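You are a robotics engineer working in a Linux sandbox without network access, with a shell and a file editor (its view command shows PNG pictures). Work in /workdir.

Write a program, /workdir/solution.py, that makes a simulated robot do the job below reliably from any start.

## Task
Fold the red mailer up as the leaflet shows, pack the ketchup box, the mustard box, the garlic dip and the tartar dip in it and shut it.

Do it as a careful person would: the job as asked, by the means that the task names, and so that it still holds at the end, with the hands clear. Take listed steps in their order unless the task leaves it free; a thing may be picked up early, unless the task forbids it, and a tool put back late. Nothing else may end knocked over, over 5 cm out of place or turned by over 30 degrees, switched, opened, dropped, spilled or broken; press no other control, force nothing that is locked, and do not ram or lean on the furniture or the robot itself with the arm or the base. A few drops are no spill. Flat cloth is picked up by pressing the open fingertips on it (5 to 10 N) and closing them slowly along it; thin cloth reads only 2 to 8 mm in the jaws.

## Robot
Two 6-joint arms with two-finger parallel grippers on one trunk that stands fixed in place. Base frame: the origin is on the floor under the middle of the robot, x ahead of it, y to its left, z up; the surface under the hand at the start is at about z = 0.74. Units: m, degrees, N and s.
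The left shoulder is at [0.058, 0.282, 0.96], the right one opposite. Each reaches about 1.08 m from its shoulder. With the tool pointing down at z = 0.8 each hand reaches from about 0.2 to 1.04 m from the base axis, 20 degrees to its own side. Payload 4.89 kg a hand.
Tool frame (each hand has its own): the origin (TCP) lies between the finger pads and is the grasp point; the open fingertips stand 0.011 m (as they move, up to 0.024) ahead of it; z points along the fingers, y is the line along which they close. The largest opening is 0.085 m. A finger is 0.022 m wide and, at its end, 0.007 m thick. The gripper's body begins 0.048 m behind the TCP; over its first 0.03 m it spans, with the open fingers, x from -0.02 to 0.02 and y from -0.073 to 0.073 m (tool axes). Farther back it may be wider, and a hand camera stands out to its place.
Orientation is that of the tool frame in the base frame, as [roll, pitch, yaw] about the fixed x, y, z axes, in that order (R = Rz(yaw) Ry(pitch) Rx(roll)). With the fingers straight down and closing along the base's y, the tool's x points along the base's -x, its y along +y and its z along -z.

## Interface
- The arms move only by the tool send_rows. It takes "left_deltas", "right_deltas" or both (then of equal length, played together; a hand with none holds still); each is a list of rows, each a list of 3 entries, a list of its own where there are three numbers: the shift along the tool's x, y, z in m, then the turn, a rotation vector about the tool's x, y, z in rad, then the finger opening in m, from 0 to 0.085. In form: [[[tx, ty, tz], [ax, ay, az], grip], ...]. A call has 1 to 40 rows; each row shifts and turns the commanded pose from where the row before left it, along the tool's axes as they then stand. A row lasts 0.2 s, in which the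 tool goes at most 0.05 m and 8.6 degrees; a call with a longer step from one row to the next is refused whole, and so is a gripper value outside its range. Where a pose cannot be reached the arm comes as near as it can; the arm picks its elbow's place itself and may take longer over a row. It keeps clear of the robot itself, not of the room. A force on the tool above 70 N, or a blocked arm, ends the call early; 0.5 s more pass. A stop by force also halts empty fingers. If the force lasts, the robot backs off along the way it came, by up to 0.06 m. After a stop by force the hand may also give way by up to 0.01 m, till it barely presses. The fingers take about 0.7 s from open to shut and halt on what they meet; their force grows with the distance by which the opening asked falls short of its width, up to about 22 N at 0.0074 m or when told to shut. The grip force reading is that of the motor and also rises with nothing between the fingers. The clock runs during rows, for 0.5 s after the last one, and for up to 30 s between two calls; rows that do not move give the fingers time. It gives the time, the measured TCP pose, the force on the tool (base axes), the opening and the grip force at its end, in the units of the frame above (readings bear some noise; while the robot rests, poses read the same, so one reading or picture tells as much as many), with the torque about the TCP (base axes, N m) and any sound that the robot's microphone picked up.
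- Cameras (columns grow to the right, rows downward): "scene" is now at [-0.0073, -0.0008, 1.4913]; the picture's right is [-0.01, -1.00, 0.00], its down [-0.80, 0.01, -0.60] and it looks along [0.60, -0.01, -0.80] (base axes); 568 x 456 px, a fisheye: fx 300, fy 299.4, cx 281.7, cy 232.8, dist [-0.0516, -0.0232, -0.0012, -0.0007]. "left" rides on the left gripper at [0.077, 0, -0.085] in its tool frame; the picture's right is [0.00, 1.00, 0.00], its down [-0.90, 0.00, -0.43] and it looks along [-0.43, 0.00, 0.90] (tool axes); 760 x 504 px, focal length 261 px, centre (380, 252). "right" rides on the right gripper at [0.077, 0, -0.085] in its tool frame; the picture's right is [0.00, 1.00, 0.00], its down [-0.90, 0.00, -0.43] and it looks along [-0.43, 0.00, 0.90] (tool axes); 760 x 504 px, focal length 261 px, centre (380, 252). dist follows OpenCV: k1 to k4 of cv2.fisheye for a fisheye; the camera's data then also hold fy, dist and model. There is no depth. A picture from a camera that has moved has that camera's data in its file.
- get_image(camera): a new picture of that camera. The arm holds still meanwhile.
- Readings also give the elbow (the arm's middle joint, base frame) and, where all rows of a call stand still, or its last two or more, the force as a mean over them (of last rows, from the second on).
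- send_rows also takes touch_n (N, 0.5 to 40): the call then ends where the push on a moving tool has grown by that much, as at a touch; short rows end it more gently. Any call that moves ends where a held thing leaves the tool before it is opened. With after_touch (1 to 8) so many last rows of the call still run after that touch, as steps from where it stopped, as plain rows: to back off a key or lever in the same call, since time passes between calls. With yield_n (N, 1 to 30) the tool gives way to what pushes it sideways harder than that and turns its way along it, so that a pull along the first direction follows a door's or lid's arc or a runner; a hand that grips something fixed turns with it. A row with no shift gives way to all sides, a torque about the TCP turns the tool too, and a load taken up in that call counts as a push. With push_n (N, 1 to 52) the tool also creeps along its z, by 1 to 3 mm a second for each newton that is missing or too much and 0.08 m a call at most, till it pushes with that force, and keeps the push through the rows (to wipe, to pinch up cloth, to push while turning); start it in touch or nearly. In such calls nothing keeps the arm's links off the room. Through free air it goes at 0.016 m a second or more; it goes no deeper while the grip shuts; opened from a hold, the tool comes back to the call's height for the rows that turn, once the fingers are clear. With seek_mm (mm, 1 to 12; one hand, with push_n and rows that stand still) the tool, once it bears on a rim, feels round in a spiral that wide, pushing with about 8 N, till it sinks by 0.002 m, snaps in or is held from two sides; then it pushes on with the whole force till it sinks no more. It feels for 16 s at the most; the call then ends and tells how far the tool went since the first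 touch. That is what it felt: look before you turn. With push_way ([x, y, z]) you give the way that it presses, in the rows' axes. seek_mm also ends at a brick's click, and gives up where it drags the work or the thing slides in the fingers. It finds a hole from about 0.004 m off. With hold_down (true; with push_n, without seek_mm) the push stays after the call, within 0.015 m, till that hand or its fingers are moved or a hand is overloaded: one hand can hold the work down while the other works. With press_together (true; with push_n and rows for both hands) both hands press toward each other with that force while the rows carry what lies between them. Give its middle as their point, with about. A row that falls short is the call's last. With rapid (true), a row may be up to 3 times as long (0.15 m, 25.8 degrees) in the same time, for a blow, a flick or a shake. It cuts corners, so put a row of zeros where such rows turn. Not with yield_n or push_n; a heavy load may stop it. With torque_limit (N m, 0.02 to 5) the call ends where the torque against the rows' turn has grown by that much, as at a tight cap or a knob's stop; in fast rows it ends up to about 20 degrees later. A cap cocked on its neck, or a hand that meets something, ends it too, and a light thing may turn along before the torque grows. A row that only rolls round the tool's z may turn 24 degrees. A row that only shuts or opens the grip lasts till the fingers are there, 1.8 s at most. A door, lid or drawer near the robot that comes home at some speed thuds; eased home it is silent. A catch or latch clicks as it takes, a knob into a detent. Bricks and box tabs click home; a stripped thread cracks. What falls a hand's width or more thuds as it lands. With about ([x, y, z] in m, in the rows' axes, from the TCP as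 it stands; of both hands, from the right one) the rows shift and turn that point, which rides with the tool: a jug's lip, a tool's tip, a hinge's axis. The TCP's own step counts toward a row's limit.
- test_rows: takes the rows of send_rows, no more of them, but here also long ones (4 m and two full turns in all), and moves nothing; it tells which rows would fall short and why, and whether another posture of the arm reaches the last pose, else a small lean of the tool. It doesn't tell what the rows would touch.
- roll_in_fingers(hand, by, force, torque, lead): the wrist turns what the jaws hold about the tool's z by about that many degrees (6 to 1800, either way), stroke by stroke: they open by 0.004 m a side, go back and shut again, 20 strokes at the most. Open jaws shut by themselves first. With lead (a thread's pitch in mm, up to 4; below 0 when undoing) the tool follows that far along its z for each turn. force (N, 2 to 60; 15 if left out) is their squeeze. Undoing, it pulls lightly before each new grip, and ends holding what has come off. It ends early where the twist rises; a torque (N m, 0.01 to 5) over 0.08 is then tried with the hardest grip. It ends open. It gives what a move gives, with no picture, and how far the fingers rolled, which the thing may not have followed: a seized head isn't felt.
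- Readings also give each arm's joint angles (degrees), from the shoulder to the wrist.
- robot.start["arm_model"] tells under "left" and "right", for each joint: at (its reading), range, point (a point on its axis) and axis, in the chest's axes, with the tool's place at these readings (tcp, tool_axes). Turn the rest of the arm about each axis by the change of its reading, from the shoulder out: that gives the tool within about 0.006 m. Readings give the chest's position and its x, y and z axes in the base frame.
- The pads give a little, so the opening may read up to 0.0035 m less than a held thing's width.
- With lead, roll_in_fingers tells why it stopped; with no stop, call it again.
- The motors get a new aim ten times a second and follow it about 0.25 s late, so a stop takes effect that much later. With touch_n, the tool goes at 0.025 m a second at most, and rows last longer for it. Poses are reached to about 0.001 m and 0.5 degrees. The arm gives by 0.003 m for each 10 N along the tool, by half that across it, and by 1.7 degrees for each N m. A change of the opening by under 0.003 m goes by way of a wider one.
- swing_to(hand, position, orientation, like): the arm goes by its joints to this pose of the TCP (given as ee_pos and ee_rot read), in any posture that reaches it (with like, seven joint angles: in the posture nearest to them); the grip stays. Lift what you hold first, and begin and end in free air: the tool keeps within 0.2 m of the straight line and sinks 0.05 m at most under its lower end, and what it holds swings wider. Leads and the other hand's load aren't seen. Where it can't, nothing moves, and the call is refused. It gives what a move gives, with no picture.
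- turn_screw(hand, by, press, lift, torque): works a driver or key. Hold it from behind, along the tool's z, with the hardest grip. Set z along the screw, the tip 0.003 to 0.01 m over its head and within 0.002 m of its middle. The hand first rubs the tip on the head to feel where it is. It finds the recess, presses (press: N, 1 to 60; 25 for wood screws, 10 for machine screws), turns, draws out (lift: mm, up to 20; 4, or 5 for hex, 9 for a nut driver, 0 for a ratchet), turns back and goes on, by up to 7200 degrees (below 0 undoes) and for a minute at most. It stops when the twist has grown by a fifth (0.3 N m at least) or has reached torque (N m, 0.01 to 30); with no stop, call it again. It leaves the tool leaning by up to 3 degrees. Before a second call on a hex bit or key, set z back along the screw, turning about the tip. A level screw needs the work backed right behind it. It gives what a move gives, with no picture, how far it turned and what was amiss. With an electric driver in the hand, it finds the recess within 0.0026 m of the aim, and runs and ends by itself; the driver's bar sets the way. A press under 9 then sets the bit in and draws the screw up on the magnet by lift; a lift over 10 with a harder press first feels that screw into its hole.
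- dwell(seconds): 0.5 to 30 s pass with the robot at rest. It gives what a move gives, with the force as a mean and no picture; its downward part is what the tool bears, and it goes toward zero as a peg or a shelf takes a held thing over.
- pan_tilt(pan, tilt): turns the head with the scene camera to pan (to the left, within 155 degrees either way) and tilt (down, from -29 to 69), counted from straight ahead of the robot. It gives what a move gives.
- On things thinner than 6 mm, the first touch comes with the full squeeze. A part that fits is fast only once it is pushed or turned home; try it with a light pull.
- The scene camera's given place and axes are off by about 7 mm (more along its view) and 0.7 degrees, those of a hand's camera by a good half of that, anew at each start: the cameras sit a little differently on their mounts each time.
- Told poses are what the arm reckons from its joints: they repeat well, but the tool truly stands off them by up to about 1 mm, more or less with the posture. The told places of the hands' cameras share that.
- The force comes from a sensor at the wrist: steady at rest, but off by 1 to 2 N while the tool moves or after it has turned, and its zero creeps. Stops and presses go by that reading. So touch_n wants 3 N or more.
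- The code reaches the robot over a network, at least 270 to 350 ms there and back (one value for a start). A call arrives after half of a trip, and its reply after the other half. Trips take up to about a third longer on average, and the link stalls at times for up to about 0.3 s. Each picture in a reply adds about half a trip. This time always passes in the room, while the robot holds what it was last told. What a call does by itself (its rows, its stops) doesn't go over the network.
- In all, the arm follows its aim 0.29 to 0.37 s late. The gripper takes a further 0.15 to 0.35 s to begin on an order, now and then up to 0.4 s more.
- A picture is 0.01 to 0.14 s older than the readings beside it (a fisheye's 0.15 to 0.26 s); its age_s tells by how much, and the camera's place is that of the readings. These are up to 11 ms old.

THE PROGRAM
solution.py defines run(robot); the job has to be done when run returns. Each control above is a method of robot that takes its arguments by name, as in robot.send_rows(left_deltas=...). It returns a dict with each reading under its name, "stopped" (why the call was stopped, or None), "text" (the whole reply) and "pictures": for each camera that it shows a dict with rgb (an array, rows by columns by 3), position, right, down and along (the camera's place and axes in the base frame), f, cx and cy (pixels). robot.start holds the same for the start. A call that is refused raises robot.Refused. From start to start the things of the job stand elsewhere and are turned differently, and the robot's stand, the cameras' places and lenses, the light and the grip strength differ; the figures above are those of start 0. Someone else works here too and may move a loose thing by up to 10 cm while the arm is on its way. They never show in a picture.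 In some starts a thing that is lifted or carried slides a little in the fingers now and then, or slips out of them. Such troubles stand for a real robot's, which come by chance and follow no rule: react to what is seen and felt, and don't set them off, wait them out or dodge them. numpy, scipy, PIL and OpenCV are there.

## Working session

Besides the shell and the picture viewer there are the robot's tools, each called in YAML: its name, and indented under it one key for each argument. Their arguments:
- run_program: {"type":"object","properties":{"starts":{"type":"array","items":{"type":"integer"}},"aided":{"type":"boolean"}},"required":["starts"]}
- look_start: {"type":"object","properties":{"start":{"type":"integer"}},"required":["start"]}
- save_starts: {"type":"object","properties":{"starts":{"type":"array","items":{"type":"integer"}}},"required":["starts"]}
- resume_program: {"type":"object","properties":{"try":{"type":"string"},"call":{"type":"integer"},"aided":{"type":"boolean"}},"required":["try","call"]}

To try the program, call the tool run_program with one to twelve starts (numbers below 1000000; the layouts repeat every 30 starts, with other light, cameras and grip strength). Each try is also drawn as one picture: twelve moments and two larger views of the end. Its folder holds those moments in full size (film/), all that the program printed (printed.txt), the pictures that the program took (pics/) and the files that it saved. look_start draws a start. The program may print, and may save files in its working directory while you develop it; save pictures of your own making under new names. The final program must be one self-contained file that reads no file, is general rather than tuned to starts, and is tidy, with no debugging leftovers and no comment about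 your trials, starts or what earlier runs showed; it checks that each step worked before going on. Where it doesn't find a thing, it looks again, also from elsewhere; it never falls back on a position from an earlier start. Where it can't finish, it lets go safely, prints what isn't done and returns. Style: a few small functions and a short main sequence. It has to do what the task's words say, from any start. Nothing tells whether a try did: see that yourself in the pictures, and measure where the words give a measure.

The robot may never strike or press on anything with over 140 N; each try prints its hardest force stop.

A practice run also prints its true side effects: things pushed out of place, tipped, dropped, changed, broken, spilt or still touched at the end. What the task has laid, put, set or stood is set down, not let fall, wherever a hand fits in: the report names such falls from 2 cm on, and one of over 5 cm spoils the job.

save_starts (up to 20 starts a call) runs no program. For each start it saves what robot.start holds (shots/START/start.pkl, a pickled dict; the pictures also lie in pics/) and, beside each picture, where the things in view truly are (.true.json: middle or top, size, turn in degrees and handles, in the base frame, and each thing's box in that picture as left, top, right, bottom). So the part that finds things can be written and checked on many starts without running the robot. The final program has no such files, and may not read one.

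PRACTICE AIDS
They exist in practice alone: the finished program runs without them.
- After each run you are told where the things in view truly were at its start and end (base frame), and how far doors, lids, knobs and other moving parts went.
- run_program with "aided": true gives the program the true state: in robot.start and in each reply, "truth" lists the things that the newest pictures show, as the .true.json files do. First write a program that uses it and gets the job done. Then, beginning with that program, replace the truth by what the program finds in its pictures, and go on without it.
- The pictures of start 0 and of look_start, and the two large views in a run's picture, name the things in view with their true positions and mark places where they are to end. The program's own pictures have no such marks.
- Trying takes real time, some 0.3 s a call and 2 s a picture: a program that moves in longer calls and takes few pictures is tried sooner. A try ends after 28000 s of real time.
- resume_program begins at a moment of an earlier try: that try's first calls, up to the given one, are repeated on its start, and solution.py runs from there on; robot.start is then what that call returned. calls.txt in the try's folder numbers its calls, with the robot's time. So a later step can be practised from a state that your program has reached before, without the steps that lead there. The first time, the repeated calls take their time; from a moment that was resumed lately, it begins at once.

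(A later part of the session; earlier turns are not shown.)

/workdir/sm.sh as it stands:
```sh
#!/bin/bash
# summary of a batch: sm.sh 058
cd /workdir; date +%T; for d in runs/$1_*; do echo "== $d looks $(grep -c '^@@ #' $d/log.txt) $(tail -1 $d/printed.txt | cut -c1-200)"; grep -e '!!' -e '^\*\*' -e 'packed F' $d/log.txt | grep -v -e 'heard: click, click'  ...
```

run_program:
  starts: [13,28,5,10,16,8,2,27]
  aided: true

```text
start 13: the program ran to its end; ended at 675 s after 318 calls; force stops 1, the hardest at 70 N; side effects: none; picture: runs/063_start13/film.png
truly, at the start (base frame, m): red mailer middle [0.501, 0.198, 0.741], turned 53.0 degrees; ketchup box middle [0.344, -0.303, 0.758], turned 170.0 degrees; red mailer inside top [0.498, 0.2, 0.743], turned 53.0 degrees; mustard box middle [0.369, -0.221, 0.758], turned 170.0 degrees; garlic dip middle [0.477, -0.329, 0.758], turned 80.0 degrees; tartar dip middle [0.492, -0.246, 0.758], turned 80.0 degrees; mailer leaflet middle [0.727, -0.213, 0.873], turned -104.0 degrees; red mailer right front ear middle [0.662, 0.244, 0.741], turned to -0.0 degrees (shut 90.0, open 0.0); red mailer right outer wall middle [0.588, 0.311, 0.741], turned to 0.0 degrees (shut 90.0, open 0.0); red mailer right wall top middle [0.611, 0.341, 0.741], turned to 0.0 degrees (shut 90.0, open 0.0); red mailer front wall middle [0.581, 0.136, 0.741], turned to 0.0 degrees (shut 90.0, open 0.0); red mailer right inner wall middle [0.633, 0.371, 0.741], turned to 0.0 degrees (shut 90.0, open 0.0); sampler tray middle [0.415, -0.275, 0.748], turned 80.0 degrees; red mailer right back ear middle [0.504, 0.365, 0.741], turned to 0.0 degrees (shut 90.0, open 0.0); red mailer back wall middle [0.421, 0.259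, 0.741], turned to -0.0 degrees (shut 90.0, open 0.0); teal t-shirt middle [0.411, -0.569, 0.784], its own corners (two of the hem, then the upper outer ends) [[0.423, -0.638, 0.741], [0.419, -0.428, 0.749], [0.472, -0.515, 0.741], [0.462, -0.554, 0.741]], the middle of its top edge [0.484, -0.499, 0.741], 14% lying open
truly, at the end (base frame, m): red mailer middle [0.457, 0.22, 0.741], turned -87.0 degrees; ketchup box middle [0.344, -0.303, 0.758], turned 170.0 degrees; red mailer inside top [0.461, 0.22, 0.743], turned -87.0 degrees; mustard box middle [0.369, -0.221, 0.758], turned 170.0 degrees; garlic dip middle [0.477, -0.329, 0.758], turned 80.0 degrees; tartar dip middle [0.492, -0.246, 0.758], turned 80.0 degrees; red mailer right wall top middle [0.463, 0.115, 0.811], turned to 79.6 degrees (shut 90.0, open 0.0); red mailer right lid wing middle [0.563, 0.102, 0.871], turned to 0.2 degrees (shut 90.0, open 0.0); red mailer left lid wing middle [0.551, 0.348, 0.87], turned to 0.1 degrees (shut 90.0, open 0.0); red mailer left wall top middle [0.452, 0.325, 0.811], turned to 86.5 degrees (shut 90.0, open 0.0); red mailer right front ear middle [0.423, 0.113, 0.777], turned to 89.6 degrees (shut 90.0, open 0.0); red mailer right outer wall middle [0.463, 0.112, 0.776], turned to 89.6 degrees (shut 90.0, open 0.0); red mailer right inner wall middle [0.463, 0.119, 0.778], turned to 99.7 degrees (shut 90.0, open 0.0); red mailer left front ear middle [0.413, 0.323, 0.777], turned to 89.5 degrees (shut 90.0, open 0.0); red mailer left outer wall middle [0.452, 0.329, 0.776], turned to 89.6 degrees (shut 90.0, open 0.0); red mailer right back ear middle [0.502, 0.117, 0.777], turned to 89.6 degrees (shut 90.0, open 0.0)
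truly, parts that move: red mailer right front ear turns from 90 (shut) to 0 (open) degrees: -0 at the start, -71.5 to 158.6 on the way, 89.6 at the end; red mailer right outer wall turns from 90 (shut) to 0 (open) degrees: 0 at the start, -0.1 to 90.4 on the way, 89.6 at the end; red mailer right wall top turns from 90 (shut) to 0 (open) degrees: 0 at the start, -2.3 to 80.6 on the way, 79.6 at the end; red mailer front wall turns from 90 (shut) to 0 (open) degrees: 0 at the start, 0 to 160.9 on the way, 84.8 at the end; red mailer right inner wall turns from 90 (shut) to 0 (open) degrees: 0 at the start, 0 to 126.4 on the way, 99.7 at the end; red mailer right back ear turns from 90 (shut) to 0 (open) degrees: 0 at the start, -33 to 154.6 on the way, 89.6 at the end; red mailer back wall turns from 90 (shut) to 0 (open) degrees: -0 at the start, -0 to 149.7 on the way, 84.8 at the end; red mailer right lid wing turns from 90 (shut) to 0 (open) degrees: 0 at the start, 0 to 0.2 on the way, 0.2 at the end
Not done: packing the sauces, shutting the mailer (pack ketchup box: out of reach).

start 28: the program ran to its end; ended at 880 s after 396 calls; force stops 0; side effects: none; picture: runs/063_start28/film.png
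truly, at the start (base frame, m): red mailer middle [0.57, 0.299, 0.741], turned 27.0 degrees; ketchup box middle [0.58, -0.271, 0.758], turned -106.0 degrees; red mailer inside top [0.568, 0.303, 0.743], turned 27.0 degrees; mustard box middle [0.501, -0.239, 0.758], turned -106.0 degrees; garlic dip middle [0.619, -0.142, 0.758], turned 164.0 degrees; tartar dip middle [0.538, -0.119, 0.758], turned 164.0 degrees; red mailer front wall middle [0.616, 0.21, 0.741], turned to 0.0 degrees (shut 90.0, open 0.0); red mailer right front ear middle [0.735, 0.273, 0.741], turned to -0.0 degrees (shut 90.0, open 0.0); red mailer left front ear middle [0.496, 0.149, 0.741], turned to -0.0 degrees (shut 90.0, open 0.0); red mailer right outer wall middle [0.696, 0.365, 0.741], turned to 0.0 degrees (shut 90.0, open 0.0); sampler tray middle [0.559, -0.198, 0.748], turned 164.0 degrees; red mailer left outer wall middle [0.443, 0.234, 0.741], turned to 0.0 degrees (shut 90.0, open 0.0); red mailer back wall middle [0.523, 0.389, 0.741], turned to -0.0 degrees (shut 90.0, open 0.0); red mailer right wall top middle [0.73, 0.383, 0.741], turned to 0.0 degrees (shut 90.0, open 0.0); red mailer left wall top middle [0.409, 0.216, 0.741], turned to 0.0 degrees (shut 90.0, open 0.0); red mailer right back ear middle [0.643, 0.45, 0.741], turned to 0.0 degrees (shut 90.0, open 0.0)
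truly, at the end (base frame, m): red mailer middle [0.616, 0.305, 0.741], turned -83.0 degrees; ketchup box middle [0.625, 0.237, 0.753], turned -174.0 degrees; red mailer left wall top middle [0.603, 0.409, 0.811], turned to 78.3 degrees (shut 90.0, open 0.0); red mailer right wall top middle [0.629, 0.2, 0.811], turned to 78.3 degrees (shut 90.0, open 0.0); red mailer left lid wing middle [0.603, 0.401, 0.805], turned to 88.7 degrees (shut 90.0, open 0.0); red mailer right lid wing middle [0.628, 0.208, 0.805], turned to 88.7 degrees (shut 90.0, open 0.0); red mailer left front ear middle [0.563, 0.404, 0.778], turned to 89.6 degrees (shut 90.0, open 0.0); red mailer tuck flap middle [0.532, 0.294, 0.854], turned to 7.9 degrees (shut 90.0, open 0.0); red mailer right front ear middle [0.589, 0.195, 0.778], turned to 89.6 degrees (shut 90.0, open 0.0); red mailer left outer wall middle [0.602, 0.412, 0.776], turned to 89.7 degrees (shut 90.0, open 0.0); red mailer left inner wall middle [0.603, 0.405, 0.778], turned to 101.0 degrees (shut 90.0, open 0.0); red mailer right outer wall middle [0.629, 0.197, 0.776], turned to 89.7 degrees (shut 90.0, open 0.0); red mailer right inner wall middle [0.628, 0.204, 0.778], turned to 101.0 degrees (shut 90.0, open 0.0); red mailer lid middle [0.624, 0.306, 0.83], turned to 75.9 degrees (shut 90.0, open 0.0); red mailer front wall middle [0.546, 0.296, 0.776], turned to 84.1 degrees (shut 90.0, open 0.0); red mailer back wall middle [0.684, 0.313, 0.776], turned to 86.7 degrees (shut 90.0, open 0.0)
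truly, parts that move: red mailer front wall turns from 90 (shut) to 0 (open) degrees: 0 at the start, 0 to 161 on the way, 84.1 at the end; red mailer right front ear turns from 90 (shut) to 0 (open) degrees: -0 at the start, -71.7 to 157.7 on the way, 89.6 at the end; red mailer left front ear turns from 90 (shut) to 0 (open) degrees: -0 at the start, -76.4 to 158.5 on the way, 89.6 at the end; red mailer right outer wall turns from 90 (shut) to 0 (open) degrees: 0 at the start, -0.1 to 90.4 on the way, 89.7 at the end; red mailer left outer wall turns from 90 (shut) to 0 (open) degrees: 0 at the start, -0.1 to 90 on the way, 89.7 at the end; red mailer back wall turns from 90 (shut) to 0 (open) degrees: -0 at the start, -0 to 148.7 on the way, 86.7 at the end; red mailer right wall top turns from 90 (shut) to 0 (open) degrees: 0 at the start, -2.4 to 80.1 on the way, 78.3 at the end; red mailer left wall top turns from 90 (shut) to 0 (open) degrees: 0 at the start, -2.6 to 83.4 on the way, 78.3 at the end
Not done: shutting the mailer (shut_lid: it does not stay).

start 5: the program ran to its end; ended at 853 s after 417 calls; force stops 1, the hardest at 70 N; side effects: none; picture: runs/063_start5/film.png
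truly, at the start (base frame, m): red mailer middle [0.429, 0.349, 0.741], turned -113.0 degrees; ketchup box middle [0.447, -0.158, 0.758], turned -54.0 degrees; red mailer inside top [0.433, 0.348, 0.743], turned -113.0 degrees; mustard box middle [0.372, -0.2, 0.758], turned -54.0 degrees; garlic dip middle [0.37, -0.048, 0.758], turned -144.0 degrees; tartar dip middle [0.302, -0.096, 0.758], turned -144.0 degrees; mailer leaflet middle [0.68, -0.111, 0.873], turned -95.0 degrees; red mailer left lid wing middle [0.663, 0.383, 0.741], turned to 0.0 degrees (shut 90.0, open 0.0); red mailer left back ear middle [0.574, 0.434, 0.741], turned to 0.0 degrees (shut 90.0, open 0.0); red mailer lid middle [0.614, 0.27, 0.741], turned to 0.0 degrees (shut 90.0, open 0.0); red mailer left outer wall middle [0.485, 0.481, 0.741], turned to 0.0 degrees (shut 90.0, open 0.0); red mailer left wall top middle [0.5, 0.515, 0.741], turned to 0.0 degrees (shut 90.0, open 0.0); red mailer back wall middle [0.522, 0.309, 0.741], turned to -0.0 degrees (shut 90.0, open 0.0); red mailer left inner wall middle [0.515, 0.55, 0.741], turned to 0.0 degrees (shut 90.0, open 0.0); red mailer tuck flap middle [0.702, 0.233, 0.741], turned to -0.0 degrees (shut 90.0, open 0.0); sampler tray middle [0.376, -0.129, 0.748], turned -144.0 degrees
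truly, at the end (base frame, m): red mailer middle [0.621, 0.285, 0.741], turned -90.0 degrees; ketchup box middle [0.624, 0.22, 0.753], turned -1.0 degrees; tartar dip middle [0.596, 0.318, 0.753], turned -148.0 degrees; red mailer left wall top middle [0.621, 0.39, 0.811], turned to 79.4 degrees (shut 90.0, open 0.0); red mailer right wall top middle [0.62, 0.18, 0.811], turned to 78.8 degrees (shut 90.0, open 0.0); red mailer left lid wing middle [0.623, 0.383, 0.806], turned to 88.7 degrees (shut 90.0, open 0.0); red mailer right lid wing middle [0.622, 0.187, 0.806], turned to 88.7 degrees (shut 90.0, open 0.0); red mailer tuck flap middle [0.541, 0.286, 0.86], turned to -0.6 degrees (shut 90.0, open 0.0); red mailer left front ear middle [0.581, 0.39, 0.778], turned to 89.6 degrees (shut 90.0, open 0.0); red mailer right front ear middle [0.58, 0.18, 0.778], turned to 89.6 degrees (shut 90.0, open 0.0); red mailer left outer wall middle [0.621, 0.394, 0.776], turned to 89.6 degrees (shut 90.0, open 0.0); red mailer left inner wall middle [0.621, 0.386, 0.778], turned to 99.9 degrees (shut 90.0, open 0.0); red mailer right outer wall middle [0.62, 0.177, 0.776], turned to 89.7 degrees (shut 90.0, open 0.0); red mailer right inner wall middle [0.62, 0.184, 0.778], turned to 100.5 degrees (shut 90.0, open 0.0); red mailer lid middle [0.632, 0.285, 0.83], turned to 77.3 degrees (shut 90.0, open 0.0); red mailer front wall middle [0.551, 0.286, 0.776], turned to 84.2 degrees (shut 90.0, open 0.0)
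truly, parts that move: red mailer left lid wing turns from 90 (shut) to 0 (open) degrees: 0 at the start, -0.5 to 91.3 on the way, 88.7 at the end; red mailer left back ear turns from 90 (shut) to 0 (open) degrees: 0 at the start, -35.4 to 163.1 on the way, 89.5 at the end; red mailer lid turns from 90 (shut) to 0 (open) degrees: 0 at the start, -40.1 to 96.7 on the way, 77.3 at the end; red mailer left outer wall turns from 90 (shut) to 0 (open) degrees: 0 at the start, -0.1 to 90.3 on the way, 89.6 at the end; red mailer left wall top turns from 90 (shut) to 0 (open) degrees: 0 at the start, -2.8 to 85.7 on the way, 79.4 at the end; red mailer back wall turns from 90 (shut) to 0 (open) degrees: -0 at the start, -0 to 150.3 on the way, 84.8 at the end; red mailer left inner wall turns from 90 (shut) to 0 (open) degrees: 0 at the start, -0.1 to 118.4 on the way, 99.9 at the end; red mailer tuck flap turns from 90 (shut) to 0 (open) degrees: -0 at the start, -19.5 to 93.7 on the way, -0.6 at the end
Not done: shutting the mailer (shut_lid: it does not stay).

start 10: the program ran to its end; ended at 826 s after 400 calls; force stops 0; side effects: none; picture: runs/063_start10/film.png
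truly, at the start (base frame, m): red mailer middle [0.472, 0.34, 0.741], turned -54.0 degrees; ketchup box middle [0.598, -0.182, 0.758], turned -106.0 degrees; red mailer inside top [0.475, 0.342, 0.743], turned -54.0 degrees; mustard box middle [0.519, -0.149, 0.758], turned -106.0 degrees; garlic dip middle [0.637, -0.053, 0.758], turned 164.0 degrees; tartar dip middle [0.556, -0.03, 0.758], turned 164.0 degrees; mailer leaflet middle [0.818, -0.023, 0.873], turned -89.0 degrees; sampler tray middle [0.577, -0.109, 0.748], turned 164.0 degrees; red mailer right back ear middle [0.632, 0.289, 0.741], turned to 0.0 degrees (shut 90.0, open 0.0); red mailer right outer wall middle [0.556, 0.224, 0.741], turned to 0.0 degrees (shut 90.0, open 0.0); red mailer back wall middle [0.554, 0.399, 0.741], turned to -0.0 degrees (shut 90.0, open 0.0); red mailer right wall top middle [0.579, 0.194, 0.741], turned to 0.0 degrees (shut 90.0, open 0.0); red mailer right inner wall middle [0.6, 0.164, 0.741], turned to 0.0 degrees (shut 90.0, open 0.0); red mailer right front ear middle [0.471, 0.172, 0.741], turned to -0.0 degrees (shut 90.0, open 0.0); red mailer right lid wing middle [0.707, 0.359, 0.741], turned to 0.0 degrees (shut 90.0, open 0.0); red mailer front wall middle [0.391, 0.281, 0.741], turned to 0.0 degrees (shut 90.0, open 0.0)
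truly, at the end (base frame, m): red mailer middle [0.619, 0.294, 0.741], turned -102.0 degrees; ketchup box middle [0.607, 0.23, 0.753], turned 167.0 degrees; tartar dip middle [0.6, 0.334, 0.753], turned 165.0 degrees; red mailer right wall top middle [0.597, 0.191, 0.811], turned to 84.2 degrees (shut 90.0, open 0.0); red mailer left wall top middle [0.641, 0.397, 0.811], turned to 78.3 degrees (shut 90.0, open 0.0); red mailer right lid wing middle [0.599, 0.198, 0.807], turned to 88.5 degrees (shut 90.0, open 0.0); red mailer left lid wing middle [0.64, 0.389, 0.807], turned to 88.7 degrees (shut 90.0, open 0.0); red mailer right front ear middle [0.558, 0.199, 0.777], turned to 89.5 degrees (shut 90.0, open 0.0); red mailer left front ear middle [0.602, 0.405, 0.777], turned to 89.6 degrees (shut 90.0, open 0.0); red mailer tuck flap middle [0.539, 0.311, 0.859], turned to 6.4 degrees (shut 90.0, open 0.0); red mailer right outer wall middle [0.596, 0.188, 0.776], turned to 89.6 degrees (shut 90.0, open 0.0); red mailer right inner wall middle [0.598, 0.195, 0.777], turned to 95.5 degrees (shut 90.0, open 0.0); red mailer left outer wall middle [0.641, 0.4, 0.776], turned to 89.7 degrees (shut 90.0, open 0.0); red mailer left inner wall middle [0.64, 0.393, 0.778], turned to 101.0 degrees (shut 90.0, open 0.0); red mailer lid middle [0.629, 0.292, 0.831], turned to 75.6 degrees (shut 90.0, open 0.0); red mailer front wall middle [0.55, 0.309, 0.776], turned to 84.4 degrees (shut 90.0, open 0.0)
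truly, parts that move: red mailer right back ear turns from 90 (shut) to 0 (open) degrees: 0 at the start, -64.6 to 157.7 on the way, 89.6 at the end; red mailer right outer wall turns from 90 (shut) to 0 (open) degrees: 0 at the start, -0.1 to 90.4 on the way, 89.6 at the end; red mailer back wall turns from 90 (shut) to 0 (open) degrees: -0 at the start, -0 to 158.2 on the way, 85.6 at the end; red mailer right wall top turns from 90 (shut) to 0 (open) degrees: 0 at the start, -2.8 to 84.2 on the way, 84.2 at the end; red mailer right inner wall turns from 90 (shut) to 0 (open) degrees: 0 at the start, -0.1 to 110.8 on the way, 95.5 at the end; red mailer right front ear turns from 90 (shut) to 0 (open) degrees: -0 at the start, -72.9 to 158.2 on the way, 89.5 at the end; red mailer right lid wing turns from 90 (shut) to 0 (open) degrees: 0 at the start, 0 to 91.7 on the way, 88.5 at the end; red mailer front wall turns from 90 (shut) to 0 (open) degrees: 0 at the start, 0 to 161 on the way, 84.4 at the end
Not done: shutting the mailer (shut_lid: it does not stay).

start 16: the program ran to its end; ended at 835 s after 370 calls; force stops 0; side effects: none; picture: runs/063_start16/film.png
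truly, at the start (base frame, m): red mailer middle [0.495, 0.179, 0.741], turned -63.0 degrees; ketchup box middle [0.544, -0.246, 0.758], turned 0.0 degrees; red mailer inside top [0.498, 0.181, 0.743], turned -63.0 degrees; mustard box middle [0.533, -0.331, 0.758], turned 0.0 degrees; garlic dip middle [0.409, -0.243, 0.758], turned -90.0 degrees; tartar dip middle [0.408, -0.327, 0.758], turned -90.0 degrees; red mailer back wall middle [0.585, 0.225, 0.741], turned to -0.0 degrees (shut 90.0, open 0.0); red mailer lid middle [0.674, 0.27, 0.741], turned to 0.0 degrees (shut 90.0, open 0.0); red mailer right lid wing middle [0.73, 0.16, 0.741], turned to 0.0 degrees (shut 90.0, open 0.0); red mailer right back ear middle [0.644, 0.104, 0.741], turned to 0.0 degrees (shut 90.0, open 0.0); red mailer tuck flap middle [0.759, 0.313, 0.741], turned to -0.0 degrees (shut 90.0, open 0.0); red mailer left lid wing middle [0.619, 0.38, 0.741], turned to 0.0 degrees (shut 90.0, open 0.0); red mailer right outer wall middle [0.559, 0.052, 0.741], turned to 0.0 degrees (shut 90.0, open 0.0); red mailer left back ear middle [0.523, 0.345, 0.741], turned to 0.0 degrees (shut 90.0, open 0.0); red mailer right wall top middle [0.576, 0.018, 0.741], turned to 0.0 degrees (shut 90.0, open 0.0); mailer leaflet middle [0.822, -0.204, 0.873], turned -77.0 degrees
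truly, at the end (base frame, m): red mailer middle [0.623, 0.266, 0.741], turned -87.0 degrees; ketchup box middle [0.621, 0.199, 0.753], turned 1.0 degrees; tartar dip middle [0.591, 0.297, 0.753], turned -88.0 degrees; red mailer left wall top middle [0.618, 0.371, 0.811], turned to 77.0 degrees (shut 90.0, open 0.0); red mailer right wall top middle [0.629, 0.161, 0.811], turned to 81.3 degrees (shut 90.0, open 0.0); red mailer left lid wing middle [0.619, 0.364, 0.806], turned to 88.7 degrees (shut 90.0, open 0.0); red mailer right lid wing middle [0.629, 0.169, 0.806], turned to 88.7 degrees (shut 90.0, open 0.0); red mailer left front ear middle [0.578, 0.369, 0.777], turned to 89.6 degrees (shut 90.0, open 0.0); red mailer right front ear middle [0.589, 0.159, 0.777], turned to 89.5 degrees (shut 90.0, open 0.0); red mailer tuck flap middle [0.542, 0.262, 0.859], turned to 2.2 degrees (shut 90.0, open 0.0); red mailer left outer wall middle [0.618, 0.375, 0.776], turned to 89.7 degrees (shut 90.0, open 0.0); red mailer left inner wall middle [0.618, 0.368, 0.778], turned to 102.2 degrees (shut 90.0, open 0.0); red mailer right outer wall middle [0.629, 0.158, 0.776], turned to 89.6 degrees (shut 90.0, open 0.0); red mailer right inner wall middle [0.628, 0.165, 0.778], turned to 98.0 degrees (shut 90.0, open 0.0); red mailer lid middle [0.633, 0.267, 0.83], turned to 76.0 degrees (shut 90.0, open 0.0); red mailer front wall middle [0.554, 0.263, 0.776], turned to 84.5 degrees (shut 90.0, open 0.0)
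truly, parts that move: red mailer back wall turns from 90 (shut) to 0 (open) degrees: -0 at the start, -0 to 149.2 on the way, 85.8 at the end; red mailer lid turns from 90 (shut) to 0 (open) degrees: 0 at the start, -37.2 to 95.4 on the way, 76 at the end; red mailer right lid wing turns from 90 (shut) to 0 (open) degrees: 0 at the start, 0 to 92.7 on the way, 88.7 at the end; red mailer right back ear turns from 90 (shut) to 0 (open) degrees: 0 at the start, -31.7 to 156.3 on the way, 89.6 at the end; red mailer tuck flap turns from 90 (shut) to 0 (open) degrees: -0 at the start, -15.3 to 95.4 on the way, 2.2 at the end; red mailer left lid wing turns from 90 (shut) to 0 (open) degrees: 0 at the start, -0.1 to 91.2 on the way, 88.7 at the end; red mailer right outer wall turns from 90 (shut) to 0 (open) degrees: 0 at the start, -0.1 to 90.4 on the way, 89.6 at the end; red mailer left back ear turns from 90 (shut) to 0 (open) degrees: 0 at the start, -31.7 to 161.1 on the way, 89.6 at the end
Not done: shutting the mailer (shut_lid: it does not stay).

start 8: the program ran to its end; ended at 771 s after 370 calls; force stops 0; side effects: none; picture: runs/063_start8/film.png
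truly, at the start (base frame, m): red mailer middle [0.441, 0.232, 0.741], turned -37.0 degrees; ketchup box middle [0.443, -0.248, 0.758], turned -174.0 degrees; red mailer inside top [0.444, 0.235, 0.743], turned -37.0 degrees; mustard box middle [0.444, -0.163, 0.758], turned -174.0 degrees; garlic dip middle [0.577, -0.236, 0.758], turned 96.0 degrees; tartar dip middle [0.568, -0.152, 0.758], turned 96.0 degrees; mailer leaflet middle [0.758, -0.199, 0.873], turned -91.0 degrees; red mailer right back ear middle [0.609, 0.229, 0.741], turned to 0.0 degrees (shut 90.0, open 0.0); sampler tray middle [0.503, -0.202, 0.748], turned 96.0 degrees; red mailer right lid wing middle [0.661, 0.318, 0.741], turned to 0.0 degrees (shut 90.0, open 0.0); red mailer right wall top middle [0.585, 0.122, 0.741], turned to 0.0 degrees (shut 90.0, open 0.0); red mailer right outer wall middle [0.555, 0.145, 0.741], turned to 0.0 degrees (shut 90.0, open 0.0); red mailer right inner wall middle [0.615, 0.1, 0.741], turned to 0.0 degrees (shut 90.0, open 0.0); red mailer back wall middle [0.502, 0.312, 0.741], turned to -0.0 degrees (shut 90.0, open 0.0); red mailer lid middle [0.562, 0.391, 0.741], turned to 0.0 degrees (shut 90.0, open 0.0); red mailer right front ear middle [0.488, 0.071, 0.741], turned to -0.0 degrees (shut 90.0, open 0.0)
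truly, at the end (base frame, m): red mailer middle [0.617, 0.242, 0.741], turned -88.0 degrees; ketchup box middle [0.618, 0.174, 0.753], turned -179.0 degrees; red mailer left wall top middle [0.613, 0.347, 0.811], turned to 80.8 degrees (shut 90.0, open 0.0); red mailer right wall top middle [0.621, 0.137, 0.811], turned to 80.3 degrees (shut 90.0, open 0.0); red mailer left lid wing middle [0.614, 0.339, 0.806], turned to 88.7 degrees (shut 90.0, open 0.0); red mailer right lid wing middle [0.621, 0.144, 0.806], turned to 88.7 degrees (shut 90.0, open 0.0); red mailer left front ear middle [0.573, 0.345, 0.777], turned to 89.6 degrees (shut 90.0, open 0.0); red mailer right front ear middle [0.581, 0.135, 0.777], turned to 89.6 degrees (shut 90.0, open 0.0); red mailer tuck flap middle [0.534, 0.239, 0.854], turned to 10.6 degrees (shut 90.0, open 0.0); red mailer left outer wall middle [0.613, 0.35, 0.776], turned to 89.6 degrees (shut 90.0, open 0.0); red mailer left inner wall middle [0.613, 0.343, 0.778], turned to 98.5 degrees (shut 90.0, open 0.0); red mailer right outer wall middle [0.621, 0.133, 0.776], turned to 89.6 degrees (shut 90.0, open 0.0); red mailer right inner wall middle [0.621, 0.14, 0.778], turned to 99.0 degrees (shut 90.0, open 0.0); red mailer lid middle [0.627, 0.242, 0.83], turned to 76.5 degrees (shut 90.0, open 0.0); red mailer front wall middle [0.547, 0.239, 0.776], turned to 84.6 degrees (shut 90.0, open 0.0); red mailer back wall middle [0.686, 0.244, 0.776], turned to 85.7 degrees (shut 90.0, open 0.0)
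truly, parts that move: red mailer right back ear turns from 90 (shut) to 0 (open) degrees: 0 at the start, -32.7 to 155.7 on the way, 89.6 at the end; red mailer right lid wing turns from 90 (shut) to 0 (open) degrees: 0 at the start, 0 to 92.3 on the way, 88.7 at the end; red mailer right wall top turns from 90 (shut) to 0 (open) degrees: 0 at the start, -2.7 to 80.4 on the way, 80.3 at the end; red mailer right outer wall turns from 90 (shut) to 0 (open) degrees: 0 at the start, 0 to 90.4 on the way, 89.6 at the end; red mailer right inner wall turns from 90 (shut) to 0 (open) degrees: 0 at the start, 0 to 110.6 on the way, 99 at the end; red mailer back wall turns from 90 (shut) to 0 (open) degrees: -0 at the start, -0 to 149.6 on the way, 85.7 at the end; red mailer lid turns from 90 (shut) to 0 (open) degrees: 0 at the start, -37.4 to 94.6 on the way, 76.5 at the end; red mailer right front ear turns from 90 (shut) to 0 (open) degrees: -0 at the start, -71.6 to 160.2 on the way, 89.6 at the end
Not done: shutting the mailer (shut_lid: it does not stay).

start 2: the program ran to its end; ended at 882 s after 420 calls; force stops 0; side effects: none; picture: runs/063_start2/film.png
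truly, at the start (base frame, m): red mailer middle [0.381, 0.187, 0.741], turned -90.0 degrees; ketchup box middle [0.465, -0.179, 0.758], turned 32.0 degrees; red mailer inside top [0.385, 0.186, 0.743], turned -90.0 degrees; mustard box middle [0.502, -0.257, 0.758], turned 32.0 degrees; garlic dip middle [0.35, -0.249, 0.758], turned -58.0 degrees; tartar dip middle [0.394, -0.32, 0.758], turned -58.0 degrees; mailer leaflet middle [0.718, -0.28, 0.873], turned -87.0 degrees; red mailer lid middle [0.582, 0.186, 0.741], turned to 0.0 degrees (shut 90.0, open 0.0); red mailer tuck flap middle [0.678, 0.186, 0.741], turned to -0.0 degrees (shut 90.0, open 0.0); red mailer right lid wing middle [0.583, 0.063, 0.741], turned to 0.0 degrees (shut 90.0, open 0.0); red mailer back wall middle [0.482, 0.186, 0.741], turned to -0.0 degrees (shut 90.0, open 0.0); red mailer left lid wing middle [0.583, 0.309, 0.741], turned to 0.0 degrees (shut 90.0, open 0.0); red mailer right back ear middle [0.481, 0.051, 0.741], turned to 0.0 degrees (shut 90.0, open 0.0); red mailer left back ear middle [0.481, 0.321, 0.741], turned to 0.0 degrees (shut 90.0, open 0.0); sampler tray middle [0.431, -0.248, 0.748], turned -58.0 degrees; teal t-shirt middle [0.411, -0.619, 0.784], its own corners (two of the hem, then the upper outer ends) [[0.423, -0.688, 0.741], [0.419, -0.478, 0.749], [0.472, -0.565, 0.741], [0.462, -0.604, 0.741]], the middle of its top edge [0.484, -0.549, 0.741], 14% lying open
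truly, at the end (base frame, m): red mailer middle [0.615, 0.193, 0.741], turned -69.0 degrees; tartar dip middle [0.591, 0.222, 0.753], turned -40.0 degrees; red mailer right wall top middle [0.653, 0.095, 0.811], turned to 86.1 degrees (shut 90.0, open 0.0); red mailer left wall top middle [0.576, 0.291, 0.811], turned to 82.6 degrees (shut 90.0, open 0.0); red mailer right lid wing middle [0.651, 0.102, 0.807], turned to 88.5 degrees (shut 90.0, open 0.0); red mailer left lid wing middle [0.579, 0.284, 0.807], turned to 88.7 degrees (shut 90.0, open 0.0); red mailer right front ear middle [0.616, 0.081, 0.777], turned to 89.5 degrees (shut 90.0, open 0.0); red mailer left front ear middle [0.539, 0.276, 0.777], turned to 89.5 degrees (shut 90.0, open 0.0); red mailer tuck flap middle [0.538, 0.163, 0.86], turned to 2.9 degrees (shut 90.0, open 0.0); red mailer right outer wall middle [0.654, 0.092, 0.776], turned to 89.6 degrees (shut 90.0, open 0.0); red mailer left outer wall middle [0.575, 0.294, 0.776], turned to 89.6 degrees (shut 90.0, open 0.0); red mailer right inner wall middle [0.652, 0.098, 0.777], turned to 93.6 degrees (shut 90.0, open 0.0); red mailer left inner wall middle [0.578, 0.287, 0.777], turned to 96.8 degrees (shut 90.0, open 0.0); red mailer lid middle [0.623, 0.196, 0.831], turned to 75.2 degrees (shut 90.0, open 0.0); red mailer front wall middle [0.55, 0.168, 0.776], turned to 84.5 degrees (shut 90.0, open 0.0); red mailer back wall middle [0.679, 0.218, 0.776], turned to 86.3 degrees (shut 90.0, open 0.0)
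truly, parts that move: red mailer lid turns from 90 (shut) to 0 (open) degrees: 0 at the start, -37.9 to 94.9 on the way, 75.2 at the end; red mailer tuck flap turns from 90 (shut) to 0 (open) degrees: -0 at the start, -16.2 to 97.8 on the way, 2.9 at the end; red mailer right lid wing turns from 90 (shut) to 0 (open) degrees: 0 at the start, 0 to 92.9 on the way, 88.5 at the end; red mailer back wall turns from 90 (shut) to 0 (open) degrees: -0 at the start, -0 to 149.7 on the way, 86.3 at the end; red mailer left lid wing turns from 90 (shut) to 0 (open) degrees: 0 at the start, 0 to 91.8 on the way, 88.7 at the end; red mailer right back ear turns from 90 (shut) to 0 (open) degrees: 0 at the start, -27.5 to 157 on the way, 89.5 at the end; red mailer left back ear turns from 90 (shut) to 0 (open) degrees: 0 at the start, -33 to 158.9 on the way, 89.5 at the end; red mailer left outer wall turns from 90 (shut) to 0 (open) degrees: 0 at the start, 0 to 90 on the way, 89.6 at the end
Not done: shutting the mailer (shut_lid: it does not stay).

start 27: the program ran to its end; ended at 530 s after 253 calls; force stops 0; side effects: none; picture: runs/063_start27/film.png
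truly, at the start (base frame, m): red mailer middle [0.41, 0.321, 0.741], turned -79.0 degrees; ketchup box middle [0.331, -0.276, 0.758], turned 180.0 degrees; red mailer inside top [0.414, 0.322, 0.743], turned -79.0 degrees; mustard box middle [0.341, -0.191, 0.758], turned 180.0 degrees; garlic dip middle [0.466, -0.278, 0.758], turned 90.0 degrees; tartar dip middle [0.466, -0.194, 0.758], turned 90.0 degrees; mailer leaflet middle [0.753, -0.146, 0.873], turned -73.0 degrees; red mailer right lid wing middle [0.631, 0.237, 0.741], turned to 0.0 degrees (shut 90.0, open 0.0); red mailer right back ear middle [0.533, 0.207, 0.741], turned to 0.0 degrees (shut 90.0, open 0.0); red mailer lid middle [0.607, 0.358, 0.741], turned to 0.0 degrees (shut 90.0, open 0.0); red mailer back wall middle [0.509, 0.339, 0.741], turned to -0.0 degrees (shut 90.0, open 0.0); red mailer right outer wall middle [0.436, 0.18, 0.741], turned to 0.0 degrees (shut 90.0, open 0.0); red mailer right wall top middle [0.443, 0.143, 0.741], turned to 0.0 degrees (shut 90.0, open 0.0); red mailer tuck flap middle [0.701, 0.375, 0.741], turned to -0.0 degrees (shut 90.0, open 0.0); red mailer right inner wall middle [0.45, 0.107, 0.741], turned to 0.0 degrees (shut 90.0, open 0.0); red mailer left lid wing middle [0.586, 0.479, 0.741], turned to 0.0 degrees (shut 90.0, open 0.0)
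truly, at the end (base frame, m): red mailer middle [0.447, 0.248, 0.741], turned -88.0 degrees; ketchup box middle [0.331, -0.276, 0.758], turned 180.0 degrees; red mailer inside top [0.451, 0.248, 0.743], turned -88.0 degrees; mustard box middle [0.341, -0.191, 0.758], turned 180.0 degrees; garlic dip middle [0.466, -0.278, 0.758], turned 90.0 degrees; tartar dip middle [0.466, -0.194, 0.758], turned 90.0 degrees; red mailer right wall top middle [0.451, 0.142, 0.811], turned to 79.6 degrees (shut 90.0, open 0.0); red mailer right lid wing middle [0.551, 0.128, 0.871], turned to 0.1 degrees (shut 90.0, open 0.0); red mailer left lid wing middle [0.543, 0.374, 0.871], turned to 0.1 degrees (shut 90.0, open 0.0); red mailer left wall top middle [0.444, 0.353, 0.811], turned to 83.9 degrees (shut 90.0, open 0.0); red mailer right front ear middle [0.411, 0.141, 0.777], turned to 89.6 degrees (shut 90.0, open 0.0); red mailer right outer wall middle [0.451, 0.139, 0.776], turned to 89.6 degrees (shut 90.0, open 0.0); red mailer right inner wall middle [0.451, 0.146, 0.778], turned to 99.7 degrees (shut 90.0, open 0.0); red mailer left front ear middle [0.405, 0.351, 0.777], turned to 89.5 degrees (shut 90.0, open 0.0); red mailer right back ear middle [0.491, 0.144, 0.778], turned to 89.6 degrees (shut 90.0, open 0.0); red mailer left outer wall middle [0.444, 0.356, 0.776], turned to 89.6 degrees (shut 90.0, open 0.0)
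truly, parts that move: red mailer right lid wing turns from 90 (shut) to 0 (open) degrees: 0 at the start, 0 to 0.2 on the way, 0.1 at the end; red mailer right back ear turns from 90 (shut) to 0 (open) degrees: 0 at the start, -26.1 to 154.3 on the way, 89.6 at the end; red mailer lid turns from 90 (shut) to 0 (open) degrees: 0 at the start, -36.1 to 40.9 on the way, -17.5 at the end; red mailer back wall turns from 90 (shut) to 0 (open) degrees: -0 at the start, -0 to 149.6 on the way, 84.3 at the end; red mailer right outer wall turns from 90 (shut) to 0 (open) degrees: 0 at the start, 0 to 90.3 on the way, 89.6 at the end; red mailer right wall top turns from 90 (shut) to 0 (open) degrees: 0 at the start, -3.2 to 80.6 on the way, 79.6 at the end; red mailer tuck flap turns from 90 (shut) to 0 (open) degrees: -0 at the start, -0 to 96.4 on the way, 37.9 at the end; red mailer right inner wall turns from 90 (shut) to 0 (open) degrees: 0 at the start, 0 to 110.6 on the way, 99.7 at the end
Not done: packing the sauces, shutting the mailer (pack ketchup box: out of reach).
```

```bash
cd /workdir && ./sm.sh 063 10
```

```text
02:32:32
== runs/063_start10 looks 23 Not done: shutting the mailer (shut_lid: it does not stay).
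#277 584s pack |r[119,-269,59] w0 F[0,1,0] !!stopped in row 9 (right hand): the held thing left the tool gar=[612,-44,758,149,0]
** #277 pack FAILED stopped in row 9 (right hand): the held thing left the tool; the commanded pose is now the measured one
packed False garlic dip
== runs/063_start13 looks 20 Not done: packing the sauces, shutting the mailer (pack ketchup box: out of reach).
#35 88s slide_blank |l[185,125,2]z1.9 w0 F[0,0,4] |r[-145,-94,2]z2.1 w0 F[1,5,-3] !!stopped in row 18 (left hand): the force on the tool passed its limit at 70 N  M=[443,177,742,36,0]
** #35 lay_out FAILED stopped in row 18 (left hand): the force on the tool passed its limit at 70 N (the readings are from after the stop); the commanded pose is now the measured one
#271 602s pick |r[-136,-521,42] w65 F[1,-1,1] !!right hand out of reach, : row 1 (row 1: the arm would meet the robot's body; short by 0.003 m and 0.0 degrees) 
** #271 pack FAILED out of reach
packed False ketchup box
#290 632s lower |r[-141,-516,41] w65 F[0,0,0] !!right hand out of reach, : row 1 (row 1: the arm would meet the robot's body; short by 0.004 m and 0.0 degrees) 
** #290 pack FAILED out of reach
packed False ketchup box
#309 662s lower |r[-139,-517,42] w65 F[0,0,0] !!right hand out of reach, : row 1 (row 1: the arm would meet the robot's body; short by 0.004 m and 0.0 degrees) 
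** #309 pack FAILED out of reach
== runs/063_start16 looks 22 Not done: shutting the mailer (shut_lid: it does not stay).
== runs/063_start2 looks 25 Not done: shutting the mailer (shut_lid: it does not stay).
** #27 lay_out FAILED the blank did not follow the fingers
== runs/063_start27 looks 17 Not done: packing the sauces, shutting the mailer (pack ketchup box: out of reach).
#218 478s pick |r[-136,-522,53] w65 F[1,-1,0] !!right hand out of reach, : row 9 (row 9: the arm would meet the robot's body; short by 0.006 m and 0.0 degrees) 
** #218 pack FAILED out of reach
packed False ketchup box
#232 498s pick |r[-134,-521,51] w65 F[1,-1,0] !!right hand out of reach, : row 1 (row 1: the arm would meet the robot's body; short by 0.006 m and 0.0 degrees) 
** #232 pack FAILED out of reach
packed False ketchup box
#244 517s pick |r[-135,-521,51] w66 F[1,0,0] !!right hand out of reach, : row 9 (row 9: the arm would meet the robot's body; short by 0.004 m and 0.0 degrees) 
** #244 pack FAILED out of reach
packed False ketchup box
== runs/063_start28 looks 24 Not done: shutting the mailer (shut_lid: it does not stay).
== runs/063_start5 looks 23 Not done: shutting the mailer (shut_lid: it does not stay).
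#80 174s overfold (l[-3,3,10]) |r[-27,-85,44] w0 F[-1,-1,3] !!stopped in row 5 (left hand): the force on the tool passed its limit at 70 N  FW=138 LFE=-8 M=[445,260,741,-2,0] RBE=-27 RFE=-8
** #80 fold_front FAILED stopped in row 5 (left hand): the force on the tool passed its limit at 70 N (the readings are from after the stop); the commanded pose is now the measured one
** #309 confirm FAILED the mailer has been moved
** #315 pack FAILED the mailer has been moved
packed False tartar dip
== runs/063_start8 looks 22 Not done: shutting the mailer (shut_lid: it does not stay).
```

```bash
cd /workdir && for s in 8 16 28; do echo "=== $s"; grep -B2 -A16 -m1 -e 'XXXX' runs/063_start$s/log.txt; tac runs/063_start$s/log.txt | sed '/fold_wings/q' | tac | cut -c1-175 | sed 's/LFE.*ag/ag/' | sed -n 3,17p; done; echo; grep -A14 '^#26[34] ' runs/063_start13/log.txt | cut -c1-150 | head -0
```

```text
=== 8
@@ #323 real1112 [614.1,226.4,4.0] FW90 BW86 L60 TF41 ag0.97 err[0.1,-1.6,0.0] FW+4 TF+3 LFE-5 LBE-5 LW
#324 678s hold |r[0,-109,89] w0 F[0,-1,2] 
   confirm ag0.83 [0.0,0.8,-0.1]
#326 681s hold |r[0,-109,74] w0 F[-2,-2,19] L=68
#327 682s hold |r[0,-109,74] w0 F[-4,-3,27] 
#328 686s shut_lid |l[-56,26,157] w0 F[0,-1,2] (r[-4,-2,27]) 
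#329 688s shut_lid |l[-54,26,115] w0 F[-6,0,7] (r[0,-1,26]) L=72 M=[616,228,741,3,0] TF=61
#330 691s shut_lid |l[-64,26,81] w0 F[-4,-1,8] (r[0,-1,26]) L=88 TF=49 gar=[648,263,753,99,0] mus=[621,201,753,-178,0]
#331 692s shut_lid |l[-82,26,144] w0 F[1,-2,1] (r[0,-3,26]) L=70 tar=[588,259,753,98,0]
#332 696s shut_lid |l[-13,21,132] w0 F[0,-1,1] (r[-1,-1,26]) 
#333 699s shut_lid |l[-30,21,72] w0 F[-4,0,13] (r[0,-2,24]) FW=85 L=94 TF=-6
#334 702s shut_lid |l[-15,22,129] w0 F[0,0,0] (r[-2,-4,14]) L=78 M=[616,232,741,3,0] TF=12 gar=[648,266,753,99,0] ket=[618,165,753,-178,0] mus=[620,204,753,-178,0] tar=[587,26
#335 703s let_go |r[0,-109,115] w0 F[0,-1,-1] 
#336 705s look |l[-51,171,201] w0 F[0,0,-1] |r[-50,-170,201] w0 F[0,0,-1] 
@@ #338 real1180 [615.8,231.2,2.9] FW90 BW85 L78 TF20 ag0.94 err[-0.2,-1.8,-0.1] FW+5 TF+7 LFE-5 LBE-5 
=== 16
@@ #323 real1299 [618.6,264.4,3.8] FW92 BW86 L62 TF38 ag0.98 err[-0.4,-1.6,-0.2] FW+6 LFE-4 LBE-3 RFE-4
#324 736s hold |r[0,-109,88] w0 F[0,0,0] 
   confirm ag0.97 [-0.1,-0.1,0.2]
#326 738s hold |r[0,-108,74] w0 F[-3,-1,18] L=68
#327 740s hold |r[0,-108,74] w0 F[-5,-1,24] 
#328 743s shut_lid |l[-59,24,152] w0 F[0,-1,-1] (r[-5,-1,24]) 
#329 746s shut_lid |l[-54,26,113] w0 F[-7,1,3] (r[-1,-1,23]) L=72 M=[622,266,741,3,0] TF=68 gar=[653,301,753,-89,0] tar=[590,297,753,-88,0]
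#330 749s shut_lid |l[-64,26,80] w0 F[-4,0,5] (r[-1,-1,23]) L=87 TF=52 mus=[621,238,753,1,0]
#331 751s shut_lid |l[-82,25,141] w0 F[0,-1,-2] (r[-1,-2,24]) L=71 TF=48
#332 755s shut_lid |l[-12,20,130] w0 F[0,0,0] (r[-1,-2,24]) 
#333 758s shut_lid |l[-30,20,70] w0 F[-2,1,13] (r[-1,-1,23]) L=95 TF=-15 ket=[621,199,753,1,0]
#334 761s shut_lid |l[-14,20,127] w0 F[-1,1,0] (r[-1,-1,23]) L=74 LWT=78 TF=3
#335 762s let_go |r[-1,-109,115] w0 F[1,0,-2] 
#336 765s look |l[-50,169,199] w0 F[0,0,0] |r[-51,-170,200] w0 F[0,0,0] 
@@ #338 real1371 [621.8,264.8,2.7] FW92 BW84 L74 TF6 ag0.97 err[-1.2,-1.2,-0.3] FW+7 TF+3 LFE-4 LBE-3 L
=== 28
@@ #349 real1318 [612.8,284.9,10.7] FW92 BW86 L60 TF38 ag0.98 err[1.8,-0.1,-0.3] FW+7 LFE-4 RFE-4 RBE-5
#350 784s hold |r[-1,-109,89] w0 F[1,0,2] L=62
   confirm ag0.79 [-0.2,0.2,-0.1]
#352 787s hold |r[-1,-109,74] w0 F[-1,-2,18] L=68
#353 788s hold |r[0,-110,65] w0 F[0,-3,12] M=[611,291,741,10,0] gar=[637,330,753,167,0] ket=[623,225,753,-171,0] mus=[620,265,753,-171,0] tar=[577,319,753,163,0]
#354 792s shut_lid |l[-55,25,159] w0 F[-3,0,2] (r[1,-3,12]) 
#355 794s shut_lid |l[-53,25,115] w0 F[-9,1,6] (r[4,-1,11]) L=72 M=[616,293,741,8,0] TF=56 gar=[644,330,753,165,0] ket=[626,226,753,-173,0] mus=[625,265,753,-173,0] tar=[583,3
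#356 797s shut_lid |l[-63,25,79] w0 F[-4,1,6] (r[3,-1,11]) L=88 TF=46
#357 799s shut_lid |l[-82,25,143] w0 F[-4,0,1] (r[3,-2,11]) L=67
#358 802s shut_lid |l[-12,20,131] w0 F[-2,-1,0] (r[2,-2,12]) 
#359 806s shut_lid |l[-30,20,72] w0 F[-4,0,14] (r[3,-1,10]) L=94 RWT=78 TF=-8
#360 808s shut_lid |l[-15,20,129] w0 F[-2,0,0] (r[2,-1,11]) L=72 TF=10
#361 810s let_go |r[-1,-110,115] w0 F[1,0,0] 
#362 812s look |l[-51,170,201] w0 F[-1,-1,0] |r[-51,-171,201] w0 F[0,0,-2] 
@@ #364 real1384 [618.0,292.2,7.7] FW92 BW86 L73 TF15 ag0.94 err[1.0,-0.8,-0.3] FW+7 TF+5 LFE-4 RFE-4 R
```

```bash
cd /workdir && grep -h '70 N' runs/057_*/log.txt | cut -c1-120 | head -5; for s in 2 13; do echo "=== $s"; grep -e skim -e slide_blank -e '@@ #' runs/063_start$s/log.txt | grep -e 'z[0-9-]' -e '@@' | head -$((s==2?12:15)) | sed 's/ w0//g; s/slide_blank/sl/' | cut -c1-120; done; echo; for s in 5 10 16 27 28 8; do echo $s $(grep -e skim -e lift_edge runs/063_start$s/log.txt | tail -n +4 | grep -o ']z[0-9.-]*' | tr -d ']z' | tr '\n' ' '); done; grep -B3 -A1 'confirm FAILED' runs/063_start5/log.txt | cut -c1-150; grep -B5 '^#80 ' runs/063_start5/log.txt | cut -c1-130 | head -5
```

```text
#3 6s trial |l[585,400,0] w0 F[-3,-1,4] !!stopped in row 5 (left hand): the force on the tool passed its limit at 70 N  
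#9 16s trial |l[566,400,0] w0 F[-1,0,3] !!stopped in row 3 (left hand): the force on the tool passed its limit at 70 N  
#10 18s trial |l[589,427,1] w0 F[-2,0,2] !!stopped in row 5 (left hand): the force on the tool passed its limit at 70 N 
#15 26s trial |l[568,400,1] w4 F[-1,0,0] !!stopped in row 3 (left hand): the force on the tool passed its limit at 70 N 
#16 28s trial |l[605,445,1] w4 F[-2,0,4] !!stopped in row 6 (left hand): the force on the tool passed its limit at 70 N 
=== 2
@@ #5 real11 [376.9,188.7,-0.3]  ag0.98 err[-4.1,1.7,-0.3] 
#9 16s skim |l[56,154,5]z4.8 F[-5,-2,12] |r[-55,-153,5]z4.8 F[-5,-4,9] 
#10 20s skim |l[92,190,4]z3.5 F[-2,-3,2] |r[-91,-190,3]z3.4 F[-3,-2,1] 
#11 24s sl |l[165,213,3]z3.2 F[-2,-3,2] |r[0,-150,5]z4.8 F[-7,-2,7] M=[428,216,742,3,0]
@@ #17 real48 [422.7,215.5,3.4]  ag0.97 err[-4.3,1.5,-0.6] 
@@ #34 real84 [423.0,215.0,3.4]  ag0.97 err[-4.0,1.0,-0.6] 
#38 72s skim |l[56,154,5]z5.1 F[-3,-1,8] |r[-56,-154,5]z4.8 F[-6,-4,10] 
#39 75s skim |l[92,190,4]z3.6 F[-2,-3,2] |r[-92,-191,4]z4.0 F[-4,-2,2] 
#40 79s sl |l[130,178,5]z4.6 F[-3,-2,3] |r[-56,-174,5]z4.8 F[-7,-2,7] M=[446,219,742,2,0]
@@ #46 real119 [440.7,219.0,1.4]  ag0.97 err[-4.3,1.0,-0.6] 
#63 123s skim |l[317,-1,3]z3.5 F[-2,1,6] (r[-8,-4,27]) 
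#64 126s skim |l[344,-1,2]z2.1 F[-1,0,1] (r[-8,-4,28]) 
=== 13
@@ #5 real13 [498.5,198.0,142.6]  ag0.97 err[-2.5,-0.0,-0.4] 
#9 16s skim |l[56,-154,4]z4.4 F[2,0,11] |r[-55,153,5]z4.7 F[3,2,4] 
#10 20s skim |l[92,-190,4]z3.5 F[0,0,4] |r[-91,190,2]z2.3 F[3,0,-1] 
#11 27s sl |l[-82,-144,4]z4.4 F[2,-2,11] |r[74,222,5]z4.6 F[1,1,4] M=[492,168,741,104,0]
@@ #17 real65 [488.3,168.9,103.9]  ag0.98 err[-2.7,0.9,-0.1] 
#21 48s skim |l[56,154,5]z4.6 F[2,1,10] |r[-55,-153,5]z4.6 F[4,5,2] 
#22 51s skim |l[91,190,2]z2.1 F[0,-1,2] |r[-91,-189,3]z2.8 F[5,4,-3] 
#23 59s sl |l[210,64,3]z2.5 F[1,0,1] |r[-181,0,5]z4.6 F[5,2,3] M=[455,153,742,69,0]
@@ #29 real117 [451.9,153.0,68.3]  ag0.98 err[-4.1,1.0,0.3] 
#33 80s skim |l[55,154,5]z4.6 F[1,2,11] |r[-55,-154,5]z4.5 F[-1,6,5] 
#34 83s skim |l[91,189,3]z3.0 F[0,0,3] |r[-92,-189,2]z2.1 F[0,6,-3] 
#35 88s sl |l[185,125,2]z1.9 F[0,0,4] |r[-145,-94,2]z2.1 F[1,5,-3] !!stopped in row 18 (left hand): the force on the too
@@ #46 real167 [439.3,178.4,36.1]  ag0.98 err[-3.7,1.4,0.1] 
#50 114s skim |l[56,155,5]z4.8 F[0,2,13] |r[-55,-154,5]z4.7 F[-3,3,5] 
#51 117s skim |l[92,191,3]z3.4 F[0,0,3] |r[-92,-191,3]z2.7 F[-1,4,-2] 

5 3.1 0.9 1.3 2.1 3.4 1.6 1.7 3.1 1.4 1.6 7.0 3.2 1.2 1.1
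10 3.4 1.3 2.3 2.7 3.4 1.6 1.4 1.4 3.4 0.9 1.7 1.7 3.3 2.1 2.1
16 3.0 1.0 2.5 2.7 3.0 1.6 1.8 1.8 1.8 2.9 0.4 0.5 6.7 2.8 0.7 0.9 0.9
27 3.2 1.5 3.2 3.0 1.3 0.7 0.8 3.0 1.1 0.5 1.3 2.7 0.3 0.2
28 5.0 5.5 3.5 3.6 5.2 5.5 2.8 3.5 3.8 2.2 2.2 3.1 3.7 1.5 1.5 1.5 3.6 1.6 1.7 1.8 3.5 1.4 1.1 1.4
8 3.1 1.5 2.7 3.6 1.7 1.6 1.7 1.7 2.8 1.2 1.3 3.3 1.4 1.1 0.8
#306 630s pick |r[-205,-371,18] w67 F[0,1,0] 
#307 632s pick |r[-204,-371,14] w52 F[0,0,3] 
#308 638s pack |r[-25,35,103] w52 F[0,0,0] tar=[465,298,847,-145,0]
** #309 confirm FAILED the mailer has been moved
#310 643s pack |r[-204,-371,123] w52 F[0,1,-1] tar=[303,-114,868,-145,0]
   confirm ag0.90 [0.3,-0.2,0.0]
#76 166s hold |l[20,-4,4]z3.9 w0 F[-9,-3,51] 
#77 167s hold |l[20,-4,4]z4.0 w0 F[-8,-2,41] 
#78 169s fold_front (l[-8,-3,42]) |r[-150,-85,34] w0 F[0,0,0] 
#79 173s overfold (l[-8,-2,41]) |r[-39,-85,50] w0 F[-3,0,1] FW=130
```

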